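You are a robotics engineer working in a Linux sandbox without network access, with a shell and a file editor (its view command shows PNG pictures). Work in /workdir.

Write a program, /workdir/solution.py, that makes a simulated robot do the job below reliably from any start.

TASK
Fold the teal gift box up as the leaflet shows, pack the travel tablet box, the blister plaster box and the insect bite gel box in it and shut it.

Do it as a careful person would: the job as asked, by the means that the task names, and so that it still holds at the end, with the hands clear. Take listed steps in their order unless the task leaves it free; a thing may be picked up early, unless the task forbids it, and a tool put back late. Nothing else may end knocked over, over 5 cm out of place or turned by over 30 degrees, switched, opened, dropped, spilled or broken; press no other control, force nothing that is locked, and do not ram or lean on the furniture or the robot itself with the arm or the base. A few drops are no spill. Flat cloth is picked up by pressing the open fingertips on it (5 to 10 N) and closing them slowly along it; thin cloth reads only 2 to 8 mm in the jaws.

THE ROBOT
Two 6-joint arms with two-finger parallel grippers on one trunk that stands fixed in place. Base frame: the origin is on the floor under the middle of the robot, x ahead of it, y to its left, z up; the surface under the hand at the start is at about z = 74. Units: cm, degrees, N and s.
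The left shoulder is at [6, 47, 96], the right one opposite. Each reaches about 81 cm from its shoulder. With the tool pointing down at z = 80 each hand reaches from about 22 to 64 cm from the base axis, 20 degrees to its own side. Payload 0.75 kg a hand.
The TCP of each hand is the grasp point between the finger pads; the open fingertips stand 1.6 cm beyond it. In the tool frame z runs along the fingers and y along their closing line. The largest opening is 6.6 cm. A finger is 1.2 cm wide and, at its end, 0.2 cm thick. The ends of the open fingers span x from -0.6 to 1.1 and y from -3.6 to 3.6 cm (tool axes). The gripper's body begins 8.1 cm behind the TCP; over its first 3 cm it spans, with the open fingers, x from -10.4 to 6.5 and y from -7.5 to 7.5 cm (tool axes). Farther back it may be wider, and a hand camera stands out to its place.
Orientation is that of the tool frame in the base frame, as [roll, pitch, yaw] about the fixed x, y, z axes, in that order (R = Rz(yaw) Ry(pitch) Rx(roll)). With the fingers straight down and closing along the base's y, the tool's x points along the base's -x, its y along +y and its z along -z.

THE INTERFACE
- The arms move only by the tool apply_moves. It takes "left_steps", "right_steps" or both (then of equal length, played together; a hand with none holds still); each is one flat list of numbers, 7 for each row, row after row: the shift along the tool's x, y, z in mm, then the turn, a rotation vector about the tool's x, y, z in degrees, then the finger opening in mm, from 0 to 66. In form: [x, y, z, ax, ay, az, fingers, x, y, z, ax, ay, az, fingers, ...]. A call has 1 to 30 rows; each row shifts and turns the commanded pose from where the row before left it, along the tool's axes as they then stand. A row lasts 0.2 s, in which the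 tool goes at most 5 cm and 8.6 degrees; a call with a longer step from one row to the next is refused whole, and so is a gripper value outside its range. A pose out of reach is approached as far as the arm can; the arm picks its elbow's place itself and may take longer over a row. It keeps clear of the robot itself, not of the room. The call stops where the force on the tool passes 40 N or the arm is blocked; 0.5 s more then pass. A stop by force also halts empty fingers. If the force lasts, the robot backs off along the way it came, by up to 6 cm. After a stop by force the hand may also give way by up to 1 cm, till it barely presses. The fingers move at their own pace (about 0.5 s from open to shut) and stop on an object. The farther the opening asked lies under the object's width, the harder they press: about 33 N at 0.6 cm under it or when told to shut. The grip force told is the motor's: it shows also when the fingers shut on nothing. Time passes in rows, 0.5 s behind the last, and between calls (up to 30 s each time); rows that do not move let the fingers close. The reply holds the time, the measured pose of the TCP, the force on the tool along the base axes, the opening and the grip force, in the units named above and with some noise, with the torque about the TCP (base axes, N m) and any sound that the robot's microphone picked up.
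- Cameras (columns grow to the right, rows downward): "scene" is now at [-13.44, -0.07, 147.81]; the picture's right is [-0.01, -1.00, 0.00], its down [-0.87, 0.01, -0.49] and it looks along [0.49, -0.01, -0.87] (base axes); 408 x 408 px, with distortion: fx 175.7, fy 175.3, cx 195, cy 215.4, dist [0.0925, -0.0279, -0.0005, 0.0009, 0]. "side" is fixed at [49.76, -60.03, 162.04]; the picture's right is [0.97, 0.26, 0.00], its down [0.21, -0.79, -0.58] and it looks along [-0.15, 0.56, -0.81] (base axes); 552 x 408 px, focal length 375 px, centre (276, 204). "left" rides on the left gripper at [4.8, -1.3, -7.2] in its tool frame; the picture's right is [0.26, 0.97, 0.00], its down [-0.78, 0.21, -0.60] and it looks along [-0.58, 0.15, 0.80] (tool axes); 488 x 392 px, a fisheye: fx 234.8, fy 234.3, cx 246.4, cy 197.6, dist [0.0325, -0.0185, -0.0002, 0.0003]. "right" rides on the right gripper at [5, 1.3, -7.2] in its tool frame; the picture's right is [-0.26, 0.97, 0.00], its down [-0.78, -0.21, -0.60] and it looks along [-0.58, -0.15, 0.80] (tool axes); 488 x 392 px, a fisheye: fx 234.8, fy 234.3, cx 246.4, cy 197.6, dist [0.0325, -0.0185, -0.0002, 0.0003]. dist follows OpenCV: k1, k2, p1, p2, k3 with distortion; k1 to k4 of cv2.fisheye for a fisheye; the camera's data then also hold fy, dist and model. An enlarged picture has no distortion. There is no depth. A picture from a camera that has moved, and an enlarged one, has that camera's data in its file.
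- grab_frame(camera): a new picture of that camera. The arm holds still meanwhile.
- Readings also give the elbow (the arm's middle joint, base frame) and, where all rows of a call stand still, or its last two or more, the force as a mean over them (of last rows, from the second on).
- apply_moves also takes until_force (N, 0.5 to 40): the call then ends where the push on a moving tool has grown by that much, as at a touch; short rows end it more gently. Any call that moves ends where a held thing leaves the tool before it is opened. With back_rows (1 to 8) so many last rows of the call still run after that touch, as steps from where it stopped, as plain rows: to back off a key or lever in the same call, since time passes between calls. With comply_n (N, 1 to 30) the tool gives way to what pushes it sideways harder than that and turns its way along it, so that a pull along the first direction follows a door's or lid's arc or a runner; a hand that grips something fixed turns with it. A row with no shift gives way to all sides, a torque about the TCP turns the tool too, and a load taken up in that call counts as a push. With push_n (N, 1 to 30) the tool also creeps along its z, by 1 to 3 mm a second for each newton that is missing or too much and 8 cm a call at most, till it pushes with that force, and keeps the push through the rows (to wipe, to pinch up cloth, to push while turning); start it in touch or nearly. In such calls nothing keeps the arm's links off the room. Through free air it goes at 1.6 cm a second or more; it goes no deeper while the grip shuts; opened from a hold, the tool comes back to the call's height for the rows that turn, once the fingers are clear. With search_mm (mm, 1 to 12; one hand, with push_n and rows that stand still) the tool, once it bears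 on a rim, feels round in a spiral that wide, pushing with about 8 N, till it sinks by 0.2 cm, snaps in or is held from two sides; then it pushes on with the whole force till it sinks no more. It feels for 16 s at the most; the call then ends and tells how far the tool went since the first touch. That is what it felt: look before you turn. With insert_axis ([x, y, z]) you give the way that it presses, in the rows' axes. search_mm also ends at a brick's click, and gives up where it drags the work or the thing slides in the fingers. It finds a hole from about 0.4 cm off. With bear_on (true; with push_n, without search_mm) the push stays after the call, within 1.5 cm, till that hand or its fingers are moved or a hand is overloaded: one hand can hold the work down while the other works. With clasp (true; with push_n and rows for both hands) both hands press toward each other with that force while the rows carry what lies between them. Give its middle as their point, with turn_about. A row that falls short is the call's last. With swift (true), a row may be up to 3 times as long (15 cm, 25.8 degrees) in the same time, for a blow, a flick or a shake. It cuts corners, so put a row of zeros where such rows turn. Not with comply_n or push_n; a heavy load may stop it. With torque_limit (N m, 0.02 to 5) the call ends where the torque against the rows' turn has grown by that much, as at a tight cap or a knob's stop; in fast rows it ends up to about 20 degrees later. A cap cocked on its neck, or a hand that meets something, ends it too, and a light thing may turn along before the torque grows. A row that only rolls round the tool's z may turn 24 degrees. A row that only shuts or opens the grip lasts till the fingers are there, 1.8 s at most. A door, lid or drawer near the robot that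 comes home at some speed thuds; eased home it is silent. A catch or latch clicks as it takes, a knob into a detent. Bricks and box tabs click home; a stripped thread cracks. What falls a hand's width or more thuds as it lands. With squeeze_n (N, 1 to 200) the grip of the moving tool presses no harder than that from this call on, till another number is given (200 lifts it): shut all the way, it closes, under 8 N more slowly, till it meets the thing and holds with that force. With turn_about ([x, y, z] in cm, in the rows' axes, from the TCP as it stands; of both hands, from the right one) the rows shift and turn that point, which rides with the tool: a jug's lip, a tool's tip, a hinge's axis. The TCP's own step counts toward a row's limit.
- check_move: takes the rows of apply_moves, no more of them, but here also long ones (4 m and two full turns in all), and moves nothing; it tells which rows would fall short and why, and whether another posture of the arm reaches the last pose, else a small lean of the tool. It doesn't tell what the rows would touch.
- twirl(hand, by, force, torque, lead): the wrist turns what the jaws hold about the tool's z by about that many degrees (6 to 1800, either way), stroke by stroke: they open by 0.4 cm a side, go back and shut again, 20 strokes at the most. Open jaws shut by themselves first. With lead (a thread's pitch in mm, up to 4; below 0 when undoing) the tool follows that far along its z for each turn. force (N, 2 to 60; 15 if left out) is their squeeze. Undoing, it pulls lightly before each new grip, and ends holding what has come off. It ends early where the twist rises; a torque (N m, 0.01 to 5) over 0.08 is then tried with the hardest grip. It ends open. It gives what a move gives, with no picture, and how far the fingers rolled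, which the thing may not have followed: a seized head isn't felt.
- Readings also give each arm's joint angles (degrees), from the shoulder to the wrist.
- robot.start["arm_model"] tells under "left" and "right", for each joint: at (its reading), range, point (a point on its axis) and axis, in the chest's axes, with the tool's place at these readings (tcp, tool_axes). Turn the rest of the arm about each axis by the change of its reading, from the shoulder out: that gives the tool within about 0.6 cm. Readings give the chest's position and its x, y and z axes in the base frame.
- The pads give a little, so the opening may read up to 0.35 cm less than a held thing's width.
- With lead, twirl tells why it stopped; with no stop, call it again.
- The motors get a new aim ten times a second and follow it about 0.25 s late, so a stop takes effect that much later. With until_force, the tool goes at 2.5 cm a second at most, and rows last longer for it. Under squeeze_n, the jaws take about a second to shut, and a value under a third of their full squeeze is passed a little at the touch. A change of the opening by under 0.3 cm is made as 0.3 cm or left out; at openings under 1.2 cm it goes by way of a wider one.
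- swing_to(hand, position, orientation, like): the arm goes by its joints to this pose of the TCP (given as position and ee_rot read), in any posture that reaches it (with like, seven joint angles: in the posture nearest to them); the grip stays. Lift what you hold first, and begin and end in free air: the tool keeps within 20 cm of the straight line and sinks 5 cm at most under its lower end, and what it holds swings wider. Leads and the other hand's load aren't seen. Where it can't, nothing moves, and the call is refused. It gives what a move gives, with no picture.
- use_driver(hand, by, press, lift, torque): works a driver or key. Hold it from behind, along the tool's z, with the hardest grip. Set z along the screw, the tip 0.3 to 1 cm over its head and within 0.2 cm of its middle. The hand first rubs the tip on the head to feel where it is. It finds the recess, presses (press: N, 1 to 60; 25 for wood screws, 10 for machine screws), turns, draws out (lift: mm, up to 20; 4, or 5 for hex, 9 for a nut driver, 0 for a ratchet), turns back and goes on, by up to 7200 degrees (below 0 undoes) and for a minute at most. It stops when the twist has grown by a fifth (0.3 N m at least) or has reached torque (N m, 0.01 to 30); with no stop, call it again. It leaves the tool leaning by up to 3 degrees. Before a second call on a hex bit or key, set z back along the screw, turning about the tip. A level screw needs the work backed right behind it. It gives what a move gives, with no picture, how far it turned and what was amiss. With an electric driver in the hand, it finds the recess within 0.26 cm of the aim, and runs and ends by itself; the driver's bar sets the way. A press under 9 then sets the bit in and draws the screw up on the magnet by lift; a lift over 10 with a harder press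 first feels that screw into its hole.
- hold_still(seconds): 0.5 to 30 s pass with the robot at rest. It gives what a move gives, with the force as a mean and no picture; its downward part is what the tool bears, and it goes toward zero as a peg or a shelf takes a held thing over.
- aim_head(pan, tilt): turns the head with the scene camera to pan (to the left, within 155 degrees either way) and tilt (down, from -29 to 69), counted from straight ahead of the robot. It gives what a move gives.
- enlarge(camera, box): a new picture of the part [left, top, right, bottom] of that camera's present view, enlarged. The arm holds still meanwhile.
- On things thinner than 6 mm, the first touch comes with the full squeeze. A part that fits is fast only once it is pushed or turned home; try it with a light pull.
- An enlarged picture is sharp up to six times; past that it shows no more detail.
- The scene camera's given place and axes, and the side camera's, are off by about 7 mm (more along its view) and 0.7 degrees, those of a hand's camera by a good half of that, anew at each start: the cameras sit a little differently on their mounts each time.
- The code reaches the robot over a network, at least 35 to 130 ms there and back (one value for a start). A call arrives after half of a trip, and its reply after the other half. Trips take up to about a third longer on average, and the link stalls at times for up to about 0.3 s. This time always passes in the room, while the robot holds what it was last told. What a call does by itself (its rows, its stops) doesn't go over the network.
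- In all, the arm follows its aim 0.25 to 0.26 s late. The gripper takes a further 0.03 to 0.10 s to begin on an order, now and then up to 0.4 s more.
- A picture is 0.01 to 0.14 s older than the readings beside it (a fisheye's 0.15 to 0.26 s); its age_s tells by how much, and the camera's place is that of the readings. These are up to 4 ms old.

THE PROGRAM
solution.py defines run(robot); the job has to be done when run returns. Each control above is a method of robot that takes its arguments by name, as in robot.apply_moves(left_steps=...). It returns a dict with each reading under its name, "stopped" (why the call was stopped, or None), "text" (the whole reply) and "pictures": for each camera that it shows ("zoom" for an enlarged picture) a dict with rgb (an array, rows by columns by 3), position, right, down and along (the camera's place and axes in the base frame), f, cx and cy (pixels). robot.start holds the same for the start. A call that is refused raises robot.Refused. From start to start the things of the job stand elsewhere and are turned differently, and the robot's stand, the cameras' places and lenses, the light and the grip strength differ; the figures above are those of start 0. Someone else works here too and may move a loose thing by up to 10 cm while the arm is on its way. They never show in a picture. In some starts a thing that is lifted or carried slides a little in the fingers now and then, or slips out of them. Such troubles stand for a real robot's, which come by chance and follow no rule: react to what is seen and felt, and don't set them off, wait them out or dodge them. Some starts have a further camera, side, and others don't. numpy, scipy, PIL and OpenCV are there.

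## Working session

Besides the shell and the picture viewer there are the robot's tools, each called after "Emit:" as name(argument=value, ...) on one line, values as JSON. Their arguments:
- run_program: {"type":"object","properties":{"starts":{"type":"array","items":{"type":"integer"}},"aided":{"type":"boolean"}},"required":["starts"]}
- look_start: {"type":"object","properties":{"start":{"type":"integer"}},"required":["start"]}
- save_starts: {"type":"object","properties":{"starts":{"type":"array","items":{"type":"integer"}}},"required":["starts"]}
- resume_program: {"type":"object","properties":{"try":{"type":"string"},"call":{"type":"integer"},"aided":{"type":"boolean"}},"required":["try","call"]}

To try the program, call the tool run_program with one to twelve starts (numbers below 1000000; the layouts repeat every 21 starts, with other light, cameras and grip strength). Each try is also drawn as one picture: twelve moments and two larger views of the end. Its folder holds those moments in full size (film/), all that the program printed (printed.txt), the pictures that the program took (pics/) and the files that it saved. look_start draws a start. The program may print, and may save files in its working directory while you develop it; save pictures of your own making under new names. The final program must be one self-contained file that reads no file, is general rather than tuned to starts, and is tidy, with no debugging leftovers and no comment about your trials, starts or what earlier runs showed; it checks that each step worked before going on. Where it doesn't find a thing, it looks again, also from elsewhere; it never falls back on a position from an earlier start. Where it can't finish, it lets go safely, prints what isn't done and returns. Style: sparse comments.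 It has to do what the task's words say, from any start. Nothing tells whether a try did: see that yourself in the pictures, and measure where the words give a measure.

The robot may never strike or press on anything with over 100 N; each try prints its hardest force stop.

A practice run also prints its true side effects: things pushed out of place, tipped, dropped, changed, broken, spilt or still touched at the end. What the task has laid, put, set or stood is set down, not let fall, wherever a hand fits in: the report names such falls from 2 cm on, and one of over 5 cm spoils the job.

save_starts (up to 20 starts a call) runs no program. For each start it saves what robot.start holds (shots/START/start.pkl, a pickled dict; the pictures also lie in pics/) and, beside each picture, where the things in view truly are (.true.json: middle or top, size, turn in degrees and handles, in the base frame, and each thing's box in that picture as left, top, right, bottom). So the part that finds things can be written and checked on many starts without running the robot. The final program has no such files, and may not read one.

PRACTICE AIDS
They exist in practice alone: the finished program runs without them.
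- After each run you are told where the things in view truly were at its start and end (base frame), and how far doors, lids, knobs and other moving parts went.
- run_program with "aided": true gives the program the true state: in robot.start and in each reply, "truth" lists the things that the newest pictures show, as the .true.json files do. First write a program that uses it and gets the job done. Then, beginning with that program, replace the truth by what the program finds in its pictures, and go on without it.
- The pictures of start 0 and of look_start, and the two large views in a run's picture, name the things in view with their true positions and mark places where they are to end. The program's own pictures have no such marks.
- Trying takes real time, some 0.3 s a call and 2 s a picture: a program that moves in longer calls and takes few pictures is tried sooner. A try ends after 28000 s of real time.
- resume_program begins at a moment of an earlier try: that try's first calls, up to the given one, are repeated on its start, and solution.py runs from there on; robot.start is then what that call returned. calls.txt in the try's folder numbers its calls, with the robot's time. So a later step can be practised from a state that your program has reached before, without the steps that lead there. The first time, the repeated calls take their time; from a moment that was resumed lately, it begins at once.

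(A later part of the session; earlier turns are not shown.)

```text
truly, parts that move: teal gift box inner wall turns from 90 (shut) to 0 (open) degrees: 0 at the start, -0.1 to 110.1 on the way, 90.3 at the end; teal gift box wall top turns from 90 (shut) to 0 (open) degrees: -0 at the start, -0 to 97.6 on the way, 90.2 at the end; teal gift box right front ear turns from 90 (shut) to 0 (open) degrees: -0 at the start, -73.5 to 160.3 on the way, 89.6 at the end; teal gift box front wall turns from 90 (shut) to 0 (open) degrees: -0 at the start, -0.1 to 90.5 on the way, 89.5 at the end; teal gift box right lid wing turns from 90 (shut) to 0 (open) degrees: 0 at the start, -0.1 to 172 on the way, 94.4 at the end; teal gift box lid turns from 90 (shut) to 0 (open) degrees: -0 at the start, -8.2 to 92.6 on the way, 92.6 at the end; teal gift box right back ear turns from 90 (shut) to 0 (open) degrees: 0 at the start, -73.5 to 167.9 on the way, 89.4 at the end; teal gift box back wall turns from 90 (shut) to 0 (open) degrees: -0 at the start, -0 to 90.5 on the way, 87.2 at the end
{'FW': 90, 'WT': 88, 'IW': 92, 'BW': 87, 'LID': 99, 'FL': 57, 's-': 90, 'e--': 90, 'e-+': 90, 'w-': 97, 's+': 90, 'e+-': 90, 'e++': 90, 'w+': 97} calls 582

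start 1035: the program ran to its end; ended at 1433 s after 692 calls; force stops 0; side effects: none; picture: runs/079_start1035/film.png
truly, at the start (base frame, cm): teal gift box middle [38.4, 3.2, 74.1], turned 169.0 degrees; travel tablet box middle [64.1, 24.3, 74.9], turned 79.0 degrees; teal gift box inside top [38.4, 3.0, 74.3], turned 169.0 degrees; blister plaster box middle [49.1, 29.3, 74.8], turned 139.0 degrees; insect bite gel box middle [41.0, -32.7, 75.0], turned -138.0 degrees; teal gift box inner wall middle [41.4, 18.4, 74.1], turned to 0.0 degrees (shut 90.0, open 0.0); teal gift box wall top middle [40.9, 15.8, 74.1], turned to -0.0 degrees (shut 90.0, open 0.0); teal gift box right back ear middle [25.6, -4.5, 74.1], turned to 0.0 degrees (shut 90.0, open 0.0); teal gift box front wall middle [40.4, 13.1, 74.1], turned to -0.0 degrees (shut 90.0, open 0.0); teal gift box right lid wing middle [24.7, -14.4, 74.1], turned to 0.0 degrees (shut 90.0, open 0.0); teal gift box back wall middle [36.4, -6.7, 74.1], turned to -0.0 degrees (shut 90.0, open 0.0); teal gift box right front ear middle [29.6, 15.4, 74.1], turned to -0.0 degrees (shut 90.0, open 0.0); teal gift box lid middle [34.6, -16.0, 74.1], turned to -0.0 degrees (shut 90.0, open 0.0); teal gift box left front ear middle [51.2, 11.1, 74.1], turned to -0.0 degrees (shut 90.0, open 0.0); teal gift box right side middle [27.6, 5.4, 74.1], turned to 0.0 degrees (shut 90.0, open 0.0); teal gift box lid flap middle [32.8, -25.0, 74.1], turned to 0.0 degrees (shut 90.0, open 0.0)
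truly, at the end (base frame, cm): teal gift box middle [41.2, 3.3, 74.1], turned 178.0 degrees; travel tablet box middle [37.5, 3.2, 75.2], turned 85.0 degrees; teal gift box inside top [41.2, 3.1, 74.3], turned 178.0 degrees; blister plaster box middle [45.0, 3.3, 75.1], turned 88.0 degrees; insect bite gel box middle [41.1, 3.1, 75.3], turned -95.0 degrees; teal gift box wall top middle [41.5, 10.6, 79.0], turned to 89.9 degrees (shut 90.0, open 0.0); teal gift box right front ear middle [35.8, 10.9, 76.6], turned to 89.6 degrees (shut 90.0, open 0.0); teal gift box front wall middle [41.5, 11.0, 76.6], turned to 89.5 degrees (shut 90.0, open 0.0); teal gift box inner wall middle [41.5, 10.3, 76.6], turned to 90.6 degrees (shut 90.0, open 0.0); teal gift box lid flap middle [41.5, 9.8, 77.0], turned to 85.6 degrees (shut 90.0, open 0.0); teal gift box left front ear middle [47.3, 10.4, 76.6], turned to 89.6 degrees (shut 90.0, open 0.0); camomile tea box middle [42.5, -84.5, 84.0], turned -90.0 degrees; teal gift box back wall middle [40.9, -4.5, 76.6], turned to 87.4 degrees (shut 90.0, open 0.0); teal gift box right back ear middle [34.9, -3.8, 76.6], turned to 89.4 degrees (shut 90.0, open 0.0); teal gift box right side middle [32.5, 3.6, 76.6], turned to 89.2 degrees (shut 90.0, open 0.0); teal gift box lid middle [41.2, 2.6, 78.9], turned to 92.6 degrees (shut 90.0, open 0.0)
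truly, parts that move: teal gift box inner wall turns from 90 (shut) to 0 (open) degrees: 0 at the start, 0 to 111.3 on the way, 90.6 at the end; teal gift box wall top turns from 90 (shut) to 0 (open) degrees: -0 at the start, -0 to 97.4 on the way, 89.9 at the end; teal gift box right back ear turns from 90 (shut) to 0 (open) degrees: 0 at the start, -73.8 to 170.2 on the way, 89.4 at the end; teal gift box front wall turns from 90 (shut) to 0 (open) degrees: -0 at the start, -0.1 to 90.6 on the way, 89.5 at the end; teal gift box right lid wing turns from 90 (shut) to 0 (open) degrees: 0 at the start, 0 to 172 on the way, 94.9 at the end; teal gift box back wall turns from 90 (shut) to 0 (open) degrees: -0 at the start, -0 to 90.6 on the way, 87.4 at the end; teal gift box right front ear turns from 90 (shut) to 0 (open) degrees: -0 at the start, -73.8 to 166.3 on the way, 89.6 at the end; teal gift box lid turns from 90 (shut) to 0 (open) degrees: -0 at the start, -7.2 to 92.6 on the way, 92.6 at the end
{'FW': 90, 'WT': 88, 'IW': 92, 'BW': 88, 'LID': 96, 'FL': 60, 's-': 90, 'e--': 90, 'e-+': 90, 'w-': 97, 's+': 90, 'e+-': 90, 'e++': 90, 'w+': 97} calls 692
```

```bash
cd /workdir && wc -l dev/*.py && cat b.sh dev/release.py dev/f_run.py
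```

```text
    63 dev/a_base.py
    38 dev/an1.py
    29 dev/an2.py
    37 dev/an3.py
    18 dev/an4.py
    12 dev/an5.py
    16 dev/an6.py
    16 dev/an7.py
   289 dev/b_arm.py
     3 dev/build.py
    75 dev/c_box.py
   179 dev/c_eyes.py
    39 dev/c_find.py
   192 dev/c_fit.py
   143 dev/c_see.py
   524 dev/d_fold.py
    25 dev/d_job0.py
   103 dev/d_pack.py
    54 dev/e1.py
     4 dev/e2.py
   278 dev/e_job.py
    11 dev/ed.py
    38 dev/exp1.py
    16 dev/f_run.py
     8 dev/fake.py
    56 dev/fit0.py
    16 dev/h1.py
    12 dev/h2.py
    34 dev/h3.py
     6 dev/h4.py
    10 dev/h5.py
    10 dev/h6.py
    29 dev/h7.py
    67 dev/harness.py
    30 dev/kin.py
     2 dev/lib.py
     9 dev/lk.py
     7 dev/mont.py
     6 dev/off.py
     2 dev/p_tmp.py
     6 dev/release.py
     9 dev/t1.py
    13 dev/t10.py
    14 dev/t11.py
    12 dev/t12.py
     7 dev/t13.py
    14 dev/t14.py
    21 dev/t15.py
    53 dev/t16.py
    14 dev/t17.py
    12 dev/t2.py
     8 dev/t3.py
    29 dev/t4.py
    15 dev/t5.py
    15 dev/t6.py
    18 dev/t7.py
    12 dev/t8.py
    17 dev/t9.py
   101 dev/x_dbg.py
    60 dev/x_eyes.py
  2956 total
cd /workdir; python3 dev/build.py a_base b_arm c_box c_see c_find c_fit c_eyes x_dbg x_eyes d_fold d_pack e_job e2; python3 -c 'import solution'
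import re
parts='a_base b_arm c_box c_see c_find c_fit c_eyes d_fold d_pack e_job f_run'.split()
s='\n\n'.join(open(f'/workdir/dev/{p}.py').read() for p in parts)
s=re.sub(r'^ *(self\.(note|seen|calibrated|cartons_seen|inside_seen)|travelled)\(.*\n','',s,flags=re.M)
s=s.replace(', Debug)',')')
open('/workdir/release.py','w').write(s)
def run(robot):
    job = Job(robot)
    stages = [('finding the blank', job.setup), ('clearing the work place', job.make_room),
              ('centring the blank', job.centre_blank), ('folding the sides', job.fold_sides),
              ('folding the ears', job.fold_ears), ('folding the front wall', job.fold_front),
              ('folding the back wall', job.fold_back), ('bending the wings and the flap', job.fold_lid),
              ('packing the cartons', job.pack), ('shutting the lid', job.shut)]
    for i, (_, stage) in enumerate(stages):
        try:
            stage()
        except Exception as trouble:
            print('Gave up at: %s. Not done: %s.' % (trouble, ', '.join(name for name, _ in stages[i:])))
            job.holder = None
            job.back_off()
            return
    print('The gift box is folded, packed and shut.')
```

```bash
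cd /workdir && cat lg.sh; ./lg.sh 079_start1040 pack | cut -c1-220 | head -150
```

```text
#!/bin/sh
# lg.sh run from [to]
sed -n "/== $2/,/== ${3:-XXXX}/p" /workdir/runs/$1/log.txt | sed -e 's/ box\[-\?0.[01] -\?0.[01] -\?0.[0-3]\]//' -e 's/stopped in row/row/' -e 's/the force on the tool passed.*/40N/' | grep -v '^ *[~^]\|^CHECK\|^Trace\|^look[0-9]* *$\|^    ' | cut -c1-170
== pack
picked w=3.91 g=8.9 FL=52 lw=95 rw=95 F=[ 5 -2 -3] e=[-0.03 -0.06 -0.06]
put      BW=30 F=[-6  6 11] e=[ 0.36 -0.01 -0.17]
cartons (3.5 1.0 1.2 -0) seen [3.4 0.3]
picked w=4.11 g=8.1  F=[-12   4   3] e=[-0.01 -0.11  0.08]
put       F=[ 8 -7 11] e=[ 0.36 -0.01 -0.18]
cartons (3.4 0.9 1.2 -0) (-3.1 -0.0 1.1 -0) seen [-3.1  0.2]
inside [] [-4.8  5.7] gap 0.5 2.3
cartons (3.4 0.9 1.2 -0) (-3.1 -0.0 1.1 -0) seen [3.5 0.1]
TRAVEL left 0.74
spread    F=[-12  16   4] e=[-0.13  0.12  0.4 ]
TRAVEL left 0.68
inside [] [-6.4  6.5] gap 0.1 4.5
cartons (4.2 1.0 1.2 -0) (-4.8 0.0 1.1 -0) seen [3.5 0.1]
picked w=2.92 g=8.1  F=[7 0 0] e=[-0.08  0.04  0.03]
put       F=[-2 -3  7] e=[-0.06  0.02 -0.08]
cartons (4.7 1.0 1.2 -0) (-4.8 0.0 1.1 -0) (-0.1 0.0 1.3 -0) seen [0.1 0.3]
inside [] [-6.4  7.1] gap 0.0 0.1
cartons (4.7 1.0 1.2 -0) (-4.8 0.0 1.1 -0) (-0.1 0.0 1.3 -0) seen [3.5 0.1]
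== shut
up       LID=8 F=[-12 -11  -1] e=[ 0.21 -0.09  0.2 ]
lowered  BW=90 LID=56 lbe=90 (-3.99,7.54)(-0.03,4.11) w=5.1 g=0 F=[-6 -9  6]
first    LID=64 (-4.76,10.16)(0.42,10.94) w=5.1 g=0 F=[ 1 -2  6]
f26 60 -0.18 FL=57 LID=65 (-4.81,10.00)(0.10,9.54) w=4.79 g=0 F=[ 11 -14  -2]
f24 80 0.19 BW=90 FL=67 LID=69 (-4.25,9.53)(-0.11,8.17) w=4.22 g=0 F=[ 12 -11  -3]
f22 95 -0.13 FL=91 (-4.36,9.35)(-0.99,7.48) w=3.71 g=1 F=[12 -7 -4]
f20 103 -0.11 FL=100 LID=72 box[-0.1 -0.1 1.7] tilt 1 (-4.12,8.91)(-1.22,6.83) w=3.43 g=1 F=[1 0 5]
f18 103 -0.19 FL=100 LID=74 box[-0.1 -0.1 1.7] (-4.09,8.52)(-1.26,6.34) w=3.43 g=1 F=[1 1 6]
f13.5 103 -0.06 FL=97 LID=78 box[-0.0 -0.1 1.3] (-3.71,7.76)(-1.10,5.38) w=3.4 g=0 F=[1 0 6]
open     BW=86 FL=89 LID=79 rbe=89 box[-0.0 -0.6 0.6] (-4.39,8.11)(0.67,6.77) w=5.1 g=2 F=[-9  7  5]
down      box[-0.4 -0.4 0.6] (-4.43,8.02)(0.59,6.61) w=5.07 g=1 F=[-3  1 26]
look39 BW=87 LID=79 FL=94/89 mv[-0.4 -0.9 1.1] 
look40 FL=94/89 
STOP row 10 (left hand): 40N
Trouble in shutting the lid: row 10 (left hand): 40N
look41 WT=88/94 IW=92/85 FL=97/89 mv[-0.9 1.4 -0.2] 
look42 WT=88/94 IW=92/85 FL=96/89 
STOP row 9 (left hand): 40N
Trouble in shutting the lid: row 9 (left hand): 40N
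look43 WT=88/95 IW=92/85 FL=96/89 mv[-0.9 0.8 0.5] 
look44 WT=88/95 IW=92/85 FL=96/89 
STOP row 8 (left hand): 40N
Trouble in shutting the lid: row 8 (left hand): 40N
look45 WT=88/95 IW=92/85 FL=100/89 mv[-1.0 0.9 0.6] 
look46 WT=88/95 IW=92/85 FL=99/89 
STOP row 7 (left hand): 40N
Trouble in shutting the lid: row 7 (left hand): 40N
look47 WT=88/95 IW=92/85 FL=99/89 mv[-0.6 0.6 0.2] 
look48 WT=88/95 IW=92/85 FL=100/89 
STOP row 8 (left hand): 40N
Trouble in shutting the lid: row 8 (left hand): 40N
look49 WT=88/95 IW=92/85 FL=100/89 mv[-0.7 0.6 0.3] 
  File "solution.py", line 1144, in run_from
  File "solution.py", line 2068, in shut
  File "solution.py", line 1828, in until
<run_path>.Failed: shutting the lid
```

```bash
cd /workdir && cat dev/e_job.py
```

```text
# ---------------------------------------------------------------- the job

SIDES = [('side', s) for s in (-1, 1)]
EARS = [('ear', s, e) for e in (1, -1) for s in (-1, 1)]


def beyond(outline, points):
    return min(-cv2.pointPolygonTest(outline, p[:2].tolist(), True) for p in points)


class Job(Folder, Packer, Eyes, Debug):
    def __init__(self, robot):
        self.rig = Rig(robot)
        self.cartons = [Carton('travel tablet box', (8.5, 4.0, 1.8), -93),
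                        Carton('blister plaster box', (9.0, 4.2, 1.7), -46),
                        Carton('insect bite gel box', (10.0, 3.0, 2.0), 131)]
        self.head_shift, self.head_turn = np.zeros(3), np.eye(3)
        self.holder = self.carrying = None
        self.pressed = self.flush = False
        self.gap = self.gap_width = 0
        self.free, self.crowded, self.attempt = [], [], 0

    def until(self, done, step, what, tries=5, look=None):
        """Repeats a step until a fresh look shows that it has worked."""
        for self.attempt in range(tries):
            if done():
                return
            try:
                step()
                self.park(*self.idle())
            except Failed as trouble:
                self.note('STOP %s' % trouble)
                print('Trouble in %s: %s' % (what, trouble))
                if not self.back_off():
                    raise Failed('getting the hands clear')
            (look or self.look)()
        if not done():
            raise Failed(what)

    def idle(self):
        return [a for a in self.rig.arms.values() if a is not self.holder]

    def back_off(self):
        """After a broken-off move: sets down what is carried, lets go and takes the free hands away."""
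        if self.holder and not self.holder.aim.force.any():
            self.holder = None
        for attempt in range(4):
            try:
                if self.carrying and not attempt:
                    self.hover(*self.carrying, 8)
                    self.set_down(*self.carrying)
                self.carrying = None
                for arm in self.idle():
                    if arm.aim is not arm.park:
                        arm.aim = arm.pose().moved(width=min(arm.width + 1.2, 6.6))
                        self.rig.go(arm, arm.aim, arm.aim, arm.aim.moved(-1.5 * attempt * arm.aim.R[:, 2]), squeeze_n=200)
                self.park(*self.idle())
                return True
            except Failed as trouble:
                print('Trouble in backing off: %s' % trouble)
        return False

    def station(self, y):
        x = np.clip(self.table.edge + 8.9, 42, 44.5)
        return vec(x, self.box.flip * (y + np.sign(y) * 0.45 * (x - 42)), TABLE)

    def askew(self):
        return wrap(90 + 90 * self.box.flip - self.box.yaw)

    def secure(self, arm, v, lean, y):
        """Has that hand hold the base down, at the place on the table where the next folds are made."""
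        if self.holder is not arm:
            self.release()
            self.hold(arm, v, lean)
            self.holder = arm
        if np.linalg.norm(self.box.c - self.station(y)) > 2:
            self.slide(arm, self.station(y))
            self.look()
        if arm is self.back:
            self.square(self.front, -11, self.angle('front'))
        else:
            self.square(self.back, 19, self.angle('back'))
        self.rig.bear_down(arm, 20)
        self.note('held', arm)

    def square(self, arm, v, raised=0):
        if abs(self.askew()) > 5 and raised < 12:
            self.swivel(arm, v, self.askew())
            self.look()

    def release(self):
        if self.holder:
            self.holder = None
            self.park(*self.idle())
            self.look()

    def zone(self):
        """The part of the table that the blank and the hands sweep."""
        box = self.box
        goals = [box.placed(self.station(y), 90 + 90 * box.flip) for y in (-7, 3)]
        points = [b.at(u, v, 0) for b, m in zip([box] + goals, (0, 0.5, 4.5))
                  for u in (-13.5 - m / 2, 13.5 + m / 2) for v in (-18 - m, 31 + m)]
        return cv2.convexHull(np.float32(points)[:, :2].copy())

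    def free_spot(self, arm, carton, lean):
        others, zone = [c.c for c in self.cartons if c is not carton], self.zone()
        spots = sorted((vec(x, y, TABLE) for x in range(30, 66, 2) for y in range(-60, 61, 2)),
                       key=lambda p: np.linalg.norm(p - carton.c))
        for spot in spots:
            if (self.table.bears(spot, 7) and beyond(zone, carton.corners(spot, X)) > 2
                    and all(np.linalg.norm(spot - p) > 11.5 for p in others) and graspable(arm, spot, -X, lean)
                    and all(graspable(arm, spot + d, -X, LEAN) for d in (2 * X, -3 * X))):
                return spot
        raise Failed('there is no free place for the %s' % carton.name)

    def set_aside(self, carton):
        arm = self.nearer_arm(carton)
        grasp = self.grasp(arm, carton, (LEAN, 12, 2, 32))
        if not grasp:
            return self.draw_in(arm, carton)
        spot = self.free_spot(arm, carton, grasp[1])
        self.pick(arm, carton, *grasp)
        self.put(arm, carton, spot, -X, grasp[1], 4.5)

    def make_room(self):
        def out_of_way(carton):
            return beyond(self.zone(), carton.corners()) > 0.5 and self.grasp(self.nearer_arm(carton), carton, [LEAN])

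        for carton in self.cartons:
            self.find(carton)
        for carton in self.cartons:
            self.until(lambda: out_of_way(carton), lambda: self.set_aside(carton), 'moving the %s aside' % carton.name,
                       8, lambda: self.find(carton))

    def centre_blank(self):
        goal = self.box.placed(self.station(-7), 90 + 90 * self.box.flip)
        self.until(lambda: np.linalg.norm(self.box.c - goal.c) < 1.5 and abs(self.askew()) < 3,
                   lambda: self.drag(goal), 'centring the blank', 8)

    def angle(self, *hinge):
        return self.box.angles[hinge if len(hinge) > 1 else hinge[0]]

    def fold_sides(self):
        def fold(side):
            self.secure(self.front, -1.8, 42, -7)
            if self.angle('side', side) < 18:
                lifted = self.prise(self.back, self.side_crease(side, -0.5, 30), 4.8, *((30, 0.15) if side < 0 else (42, 0)))
                if lifted < 25:
                    return
                self.box = self.box.bent({('side', side): 0.55 * (lifted - 14)})
                self.park(self.back)
                self.look()
            self.push_side(self.back, side, max(self.angle('side', side), 7))

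        for side in (-1, 1):
            self.free = [('side', side), ('ear', side, -1), ('ear', side, 1)]
            self.until(lambda: self.angle('side', side) > 82, lambda: fold(side), 'folding a side up', 8,
                       self.look_over if side < 0 else self.look)

    def fold_ears(self):
        def fold(side, end):
            if end > 0:
                self.secure(self.front, -1.8, 42, -7)
            else:
                self.secure(self.back, 4, 42, 3)
            self.sweep_ear(self.back if end > 0 else self.front, side, end)

        for i, ear in enumerate(EARS):
            self.free = SIDES + EARS[i:]
            self.until(lambda: self.angle(ear) > 82, lambda: fold(*ear[1:]), 'folding an ear in')

    def fold_front(self):
        def fold():
            arm = self.front
            self.secure(self.back, 4, 42, 3)
            if stands() and not self.pressed:
                self.press_ridge(arm)
                self.pressed = True
                return
            self.pressed = False
            rest = sum(map(self.angle, ROLLED))
            if rest < 10 and self.prise(arm, self.front_crease(-13.15), 4.5, 50, 0, rest) < 42:
                return
            if stands():
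                self.straddle_front(arm)
            else:
                for side in (-1, 1):
                    if self.angle('side', side) < 83:
                        self.nudge(arm, side)
                self.roll_front(arm)
            self.seat_front(arm)

        def stands():
            return self.angle('front') > 80

        self.free = SIDES + list(ROLLED)
        self.until(lambda: stands() and self.pressed and ('click' in self.rig.heard or self.attempt > 6), fold,
                   'rolling the front wall into its slots', 10)
        self.box = self.box.bent(ROLLED | dict.fromkeys(SIDES + EARS, 89.5))

    def fold_back(self):
        def fold():
            self.secure(self.front, 1, 28, 3)
            if self.angle('flap') < 12 and self.angle('back') < 4:
                self.prise(self.back, self.back_crease(26.77), 3.9, 50, -0.05, self.angle('flap'))
            else:
                self.swing_back(self.back)

        self.free = ['back', 'flap']
        self.until(lambda: self.angle('back') > 22, fold, 'folding the back wall up', 8)

    def fold_lid(self):
        def bend(hinge, angle, move, *side):
            def step():
                self.secure(self.front, 1, 28, 3)
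                if self.angle('back') < 21:
                    self.swing_back(self.back)
                else:
                    move(self.back, *side)

            self.until(lambda: self.angle(hinge) > angle, step, 'bending the wings and the flap of the lid', 7)

        for side in (-1, 1):
            bend(('wing', side), 50, self.twist_wing, side)
            bend(('wing', side), 90, self.crimp_wing, side)
        bend('flap', 36, self.twist_flap)
        self.release()

    def inside(self, carton):
        corners = (carton.corners() - self.box.at(0, 0.3, 0)) @ self.box.A
        return np.all(np.abs(corners[:, :2]) < vec(8, 7) + 0.5 * max(self.attempt - 3, 0))

    def pack(self):
        def pack(carton, u):
            arm = self.nearer_arm(carton)
            grasp = self.grasp(arm, carton, [LEAN])
            if not grasp:
                return self.set_aside(carton)
            axis = self.box.dir(0, 1 if arm is self.back else -1, 0)
            self.pick(arm, carton, *grasp)
            self.put(arm, carton, self.box.at(u, 0.3, CARD), axis, LEAN, 17.5 if arm is self.back else 8)
            self.clear(arm, height=17)

        def look(carton):
            self.look()
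            if not (self.inside(carton) and self.still_there(carton)):
                self.note('not there')
                self.find(carton)
            self.cartons_seen(carton)

        def stow(carton, u):
            self.find(carton)
            self.until(lambda: self.inside(carton), lambda: pack(carton, u), 'packing the ' + carton.name, 8,
                       lambda: look(carton))

        near, far, middle = self.cartons
        stow(near, 3.3)
        stow(far, -3.3)
        self.look_inside()
        self.until(lambda: self.gap_width > 4.1, lambda: self.spread(self.front), 'making room in the box',
                   look=self.look_inside)
        stow(middle, self.gap)
        self.look_inside()
        self.until(lambda: not self.crowded or self.attempt > 2, lambda: self.draw_off(self.front, self.crowded[0]),
                   'making room for the wings', look=self.look_inside)

    def shut(self):
        def lower():
            self.anchor(self.front)
            self.lower_lid()
            self.tuck_flap()
            self.flush = False

        def tucked():
            return self.angle('back') + self.angle('lid') > 165

        self.free = ['back', 'lid', 'flap']
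        self.until(lambda: tucked() and self.flush, lambda: self.press_rim() if tucked() else lower(), 'shutting the lid', 6)
```

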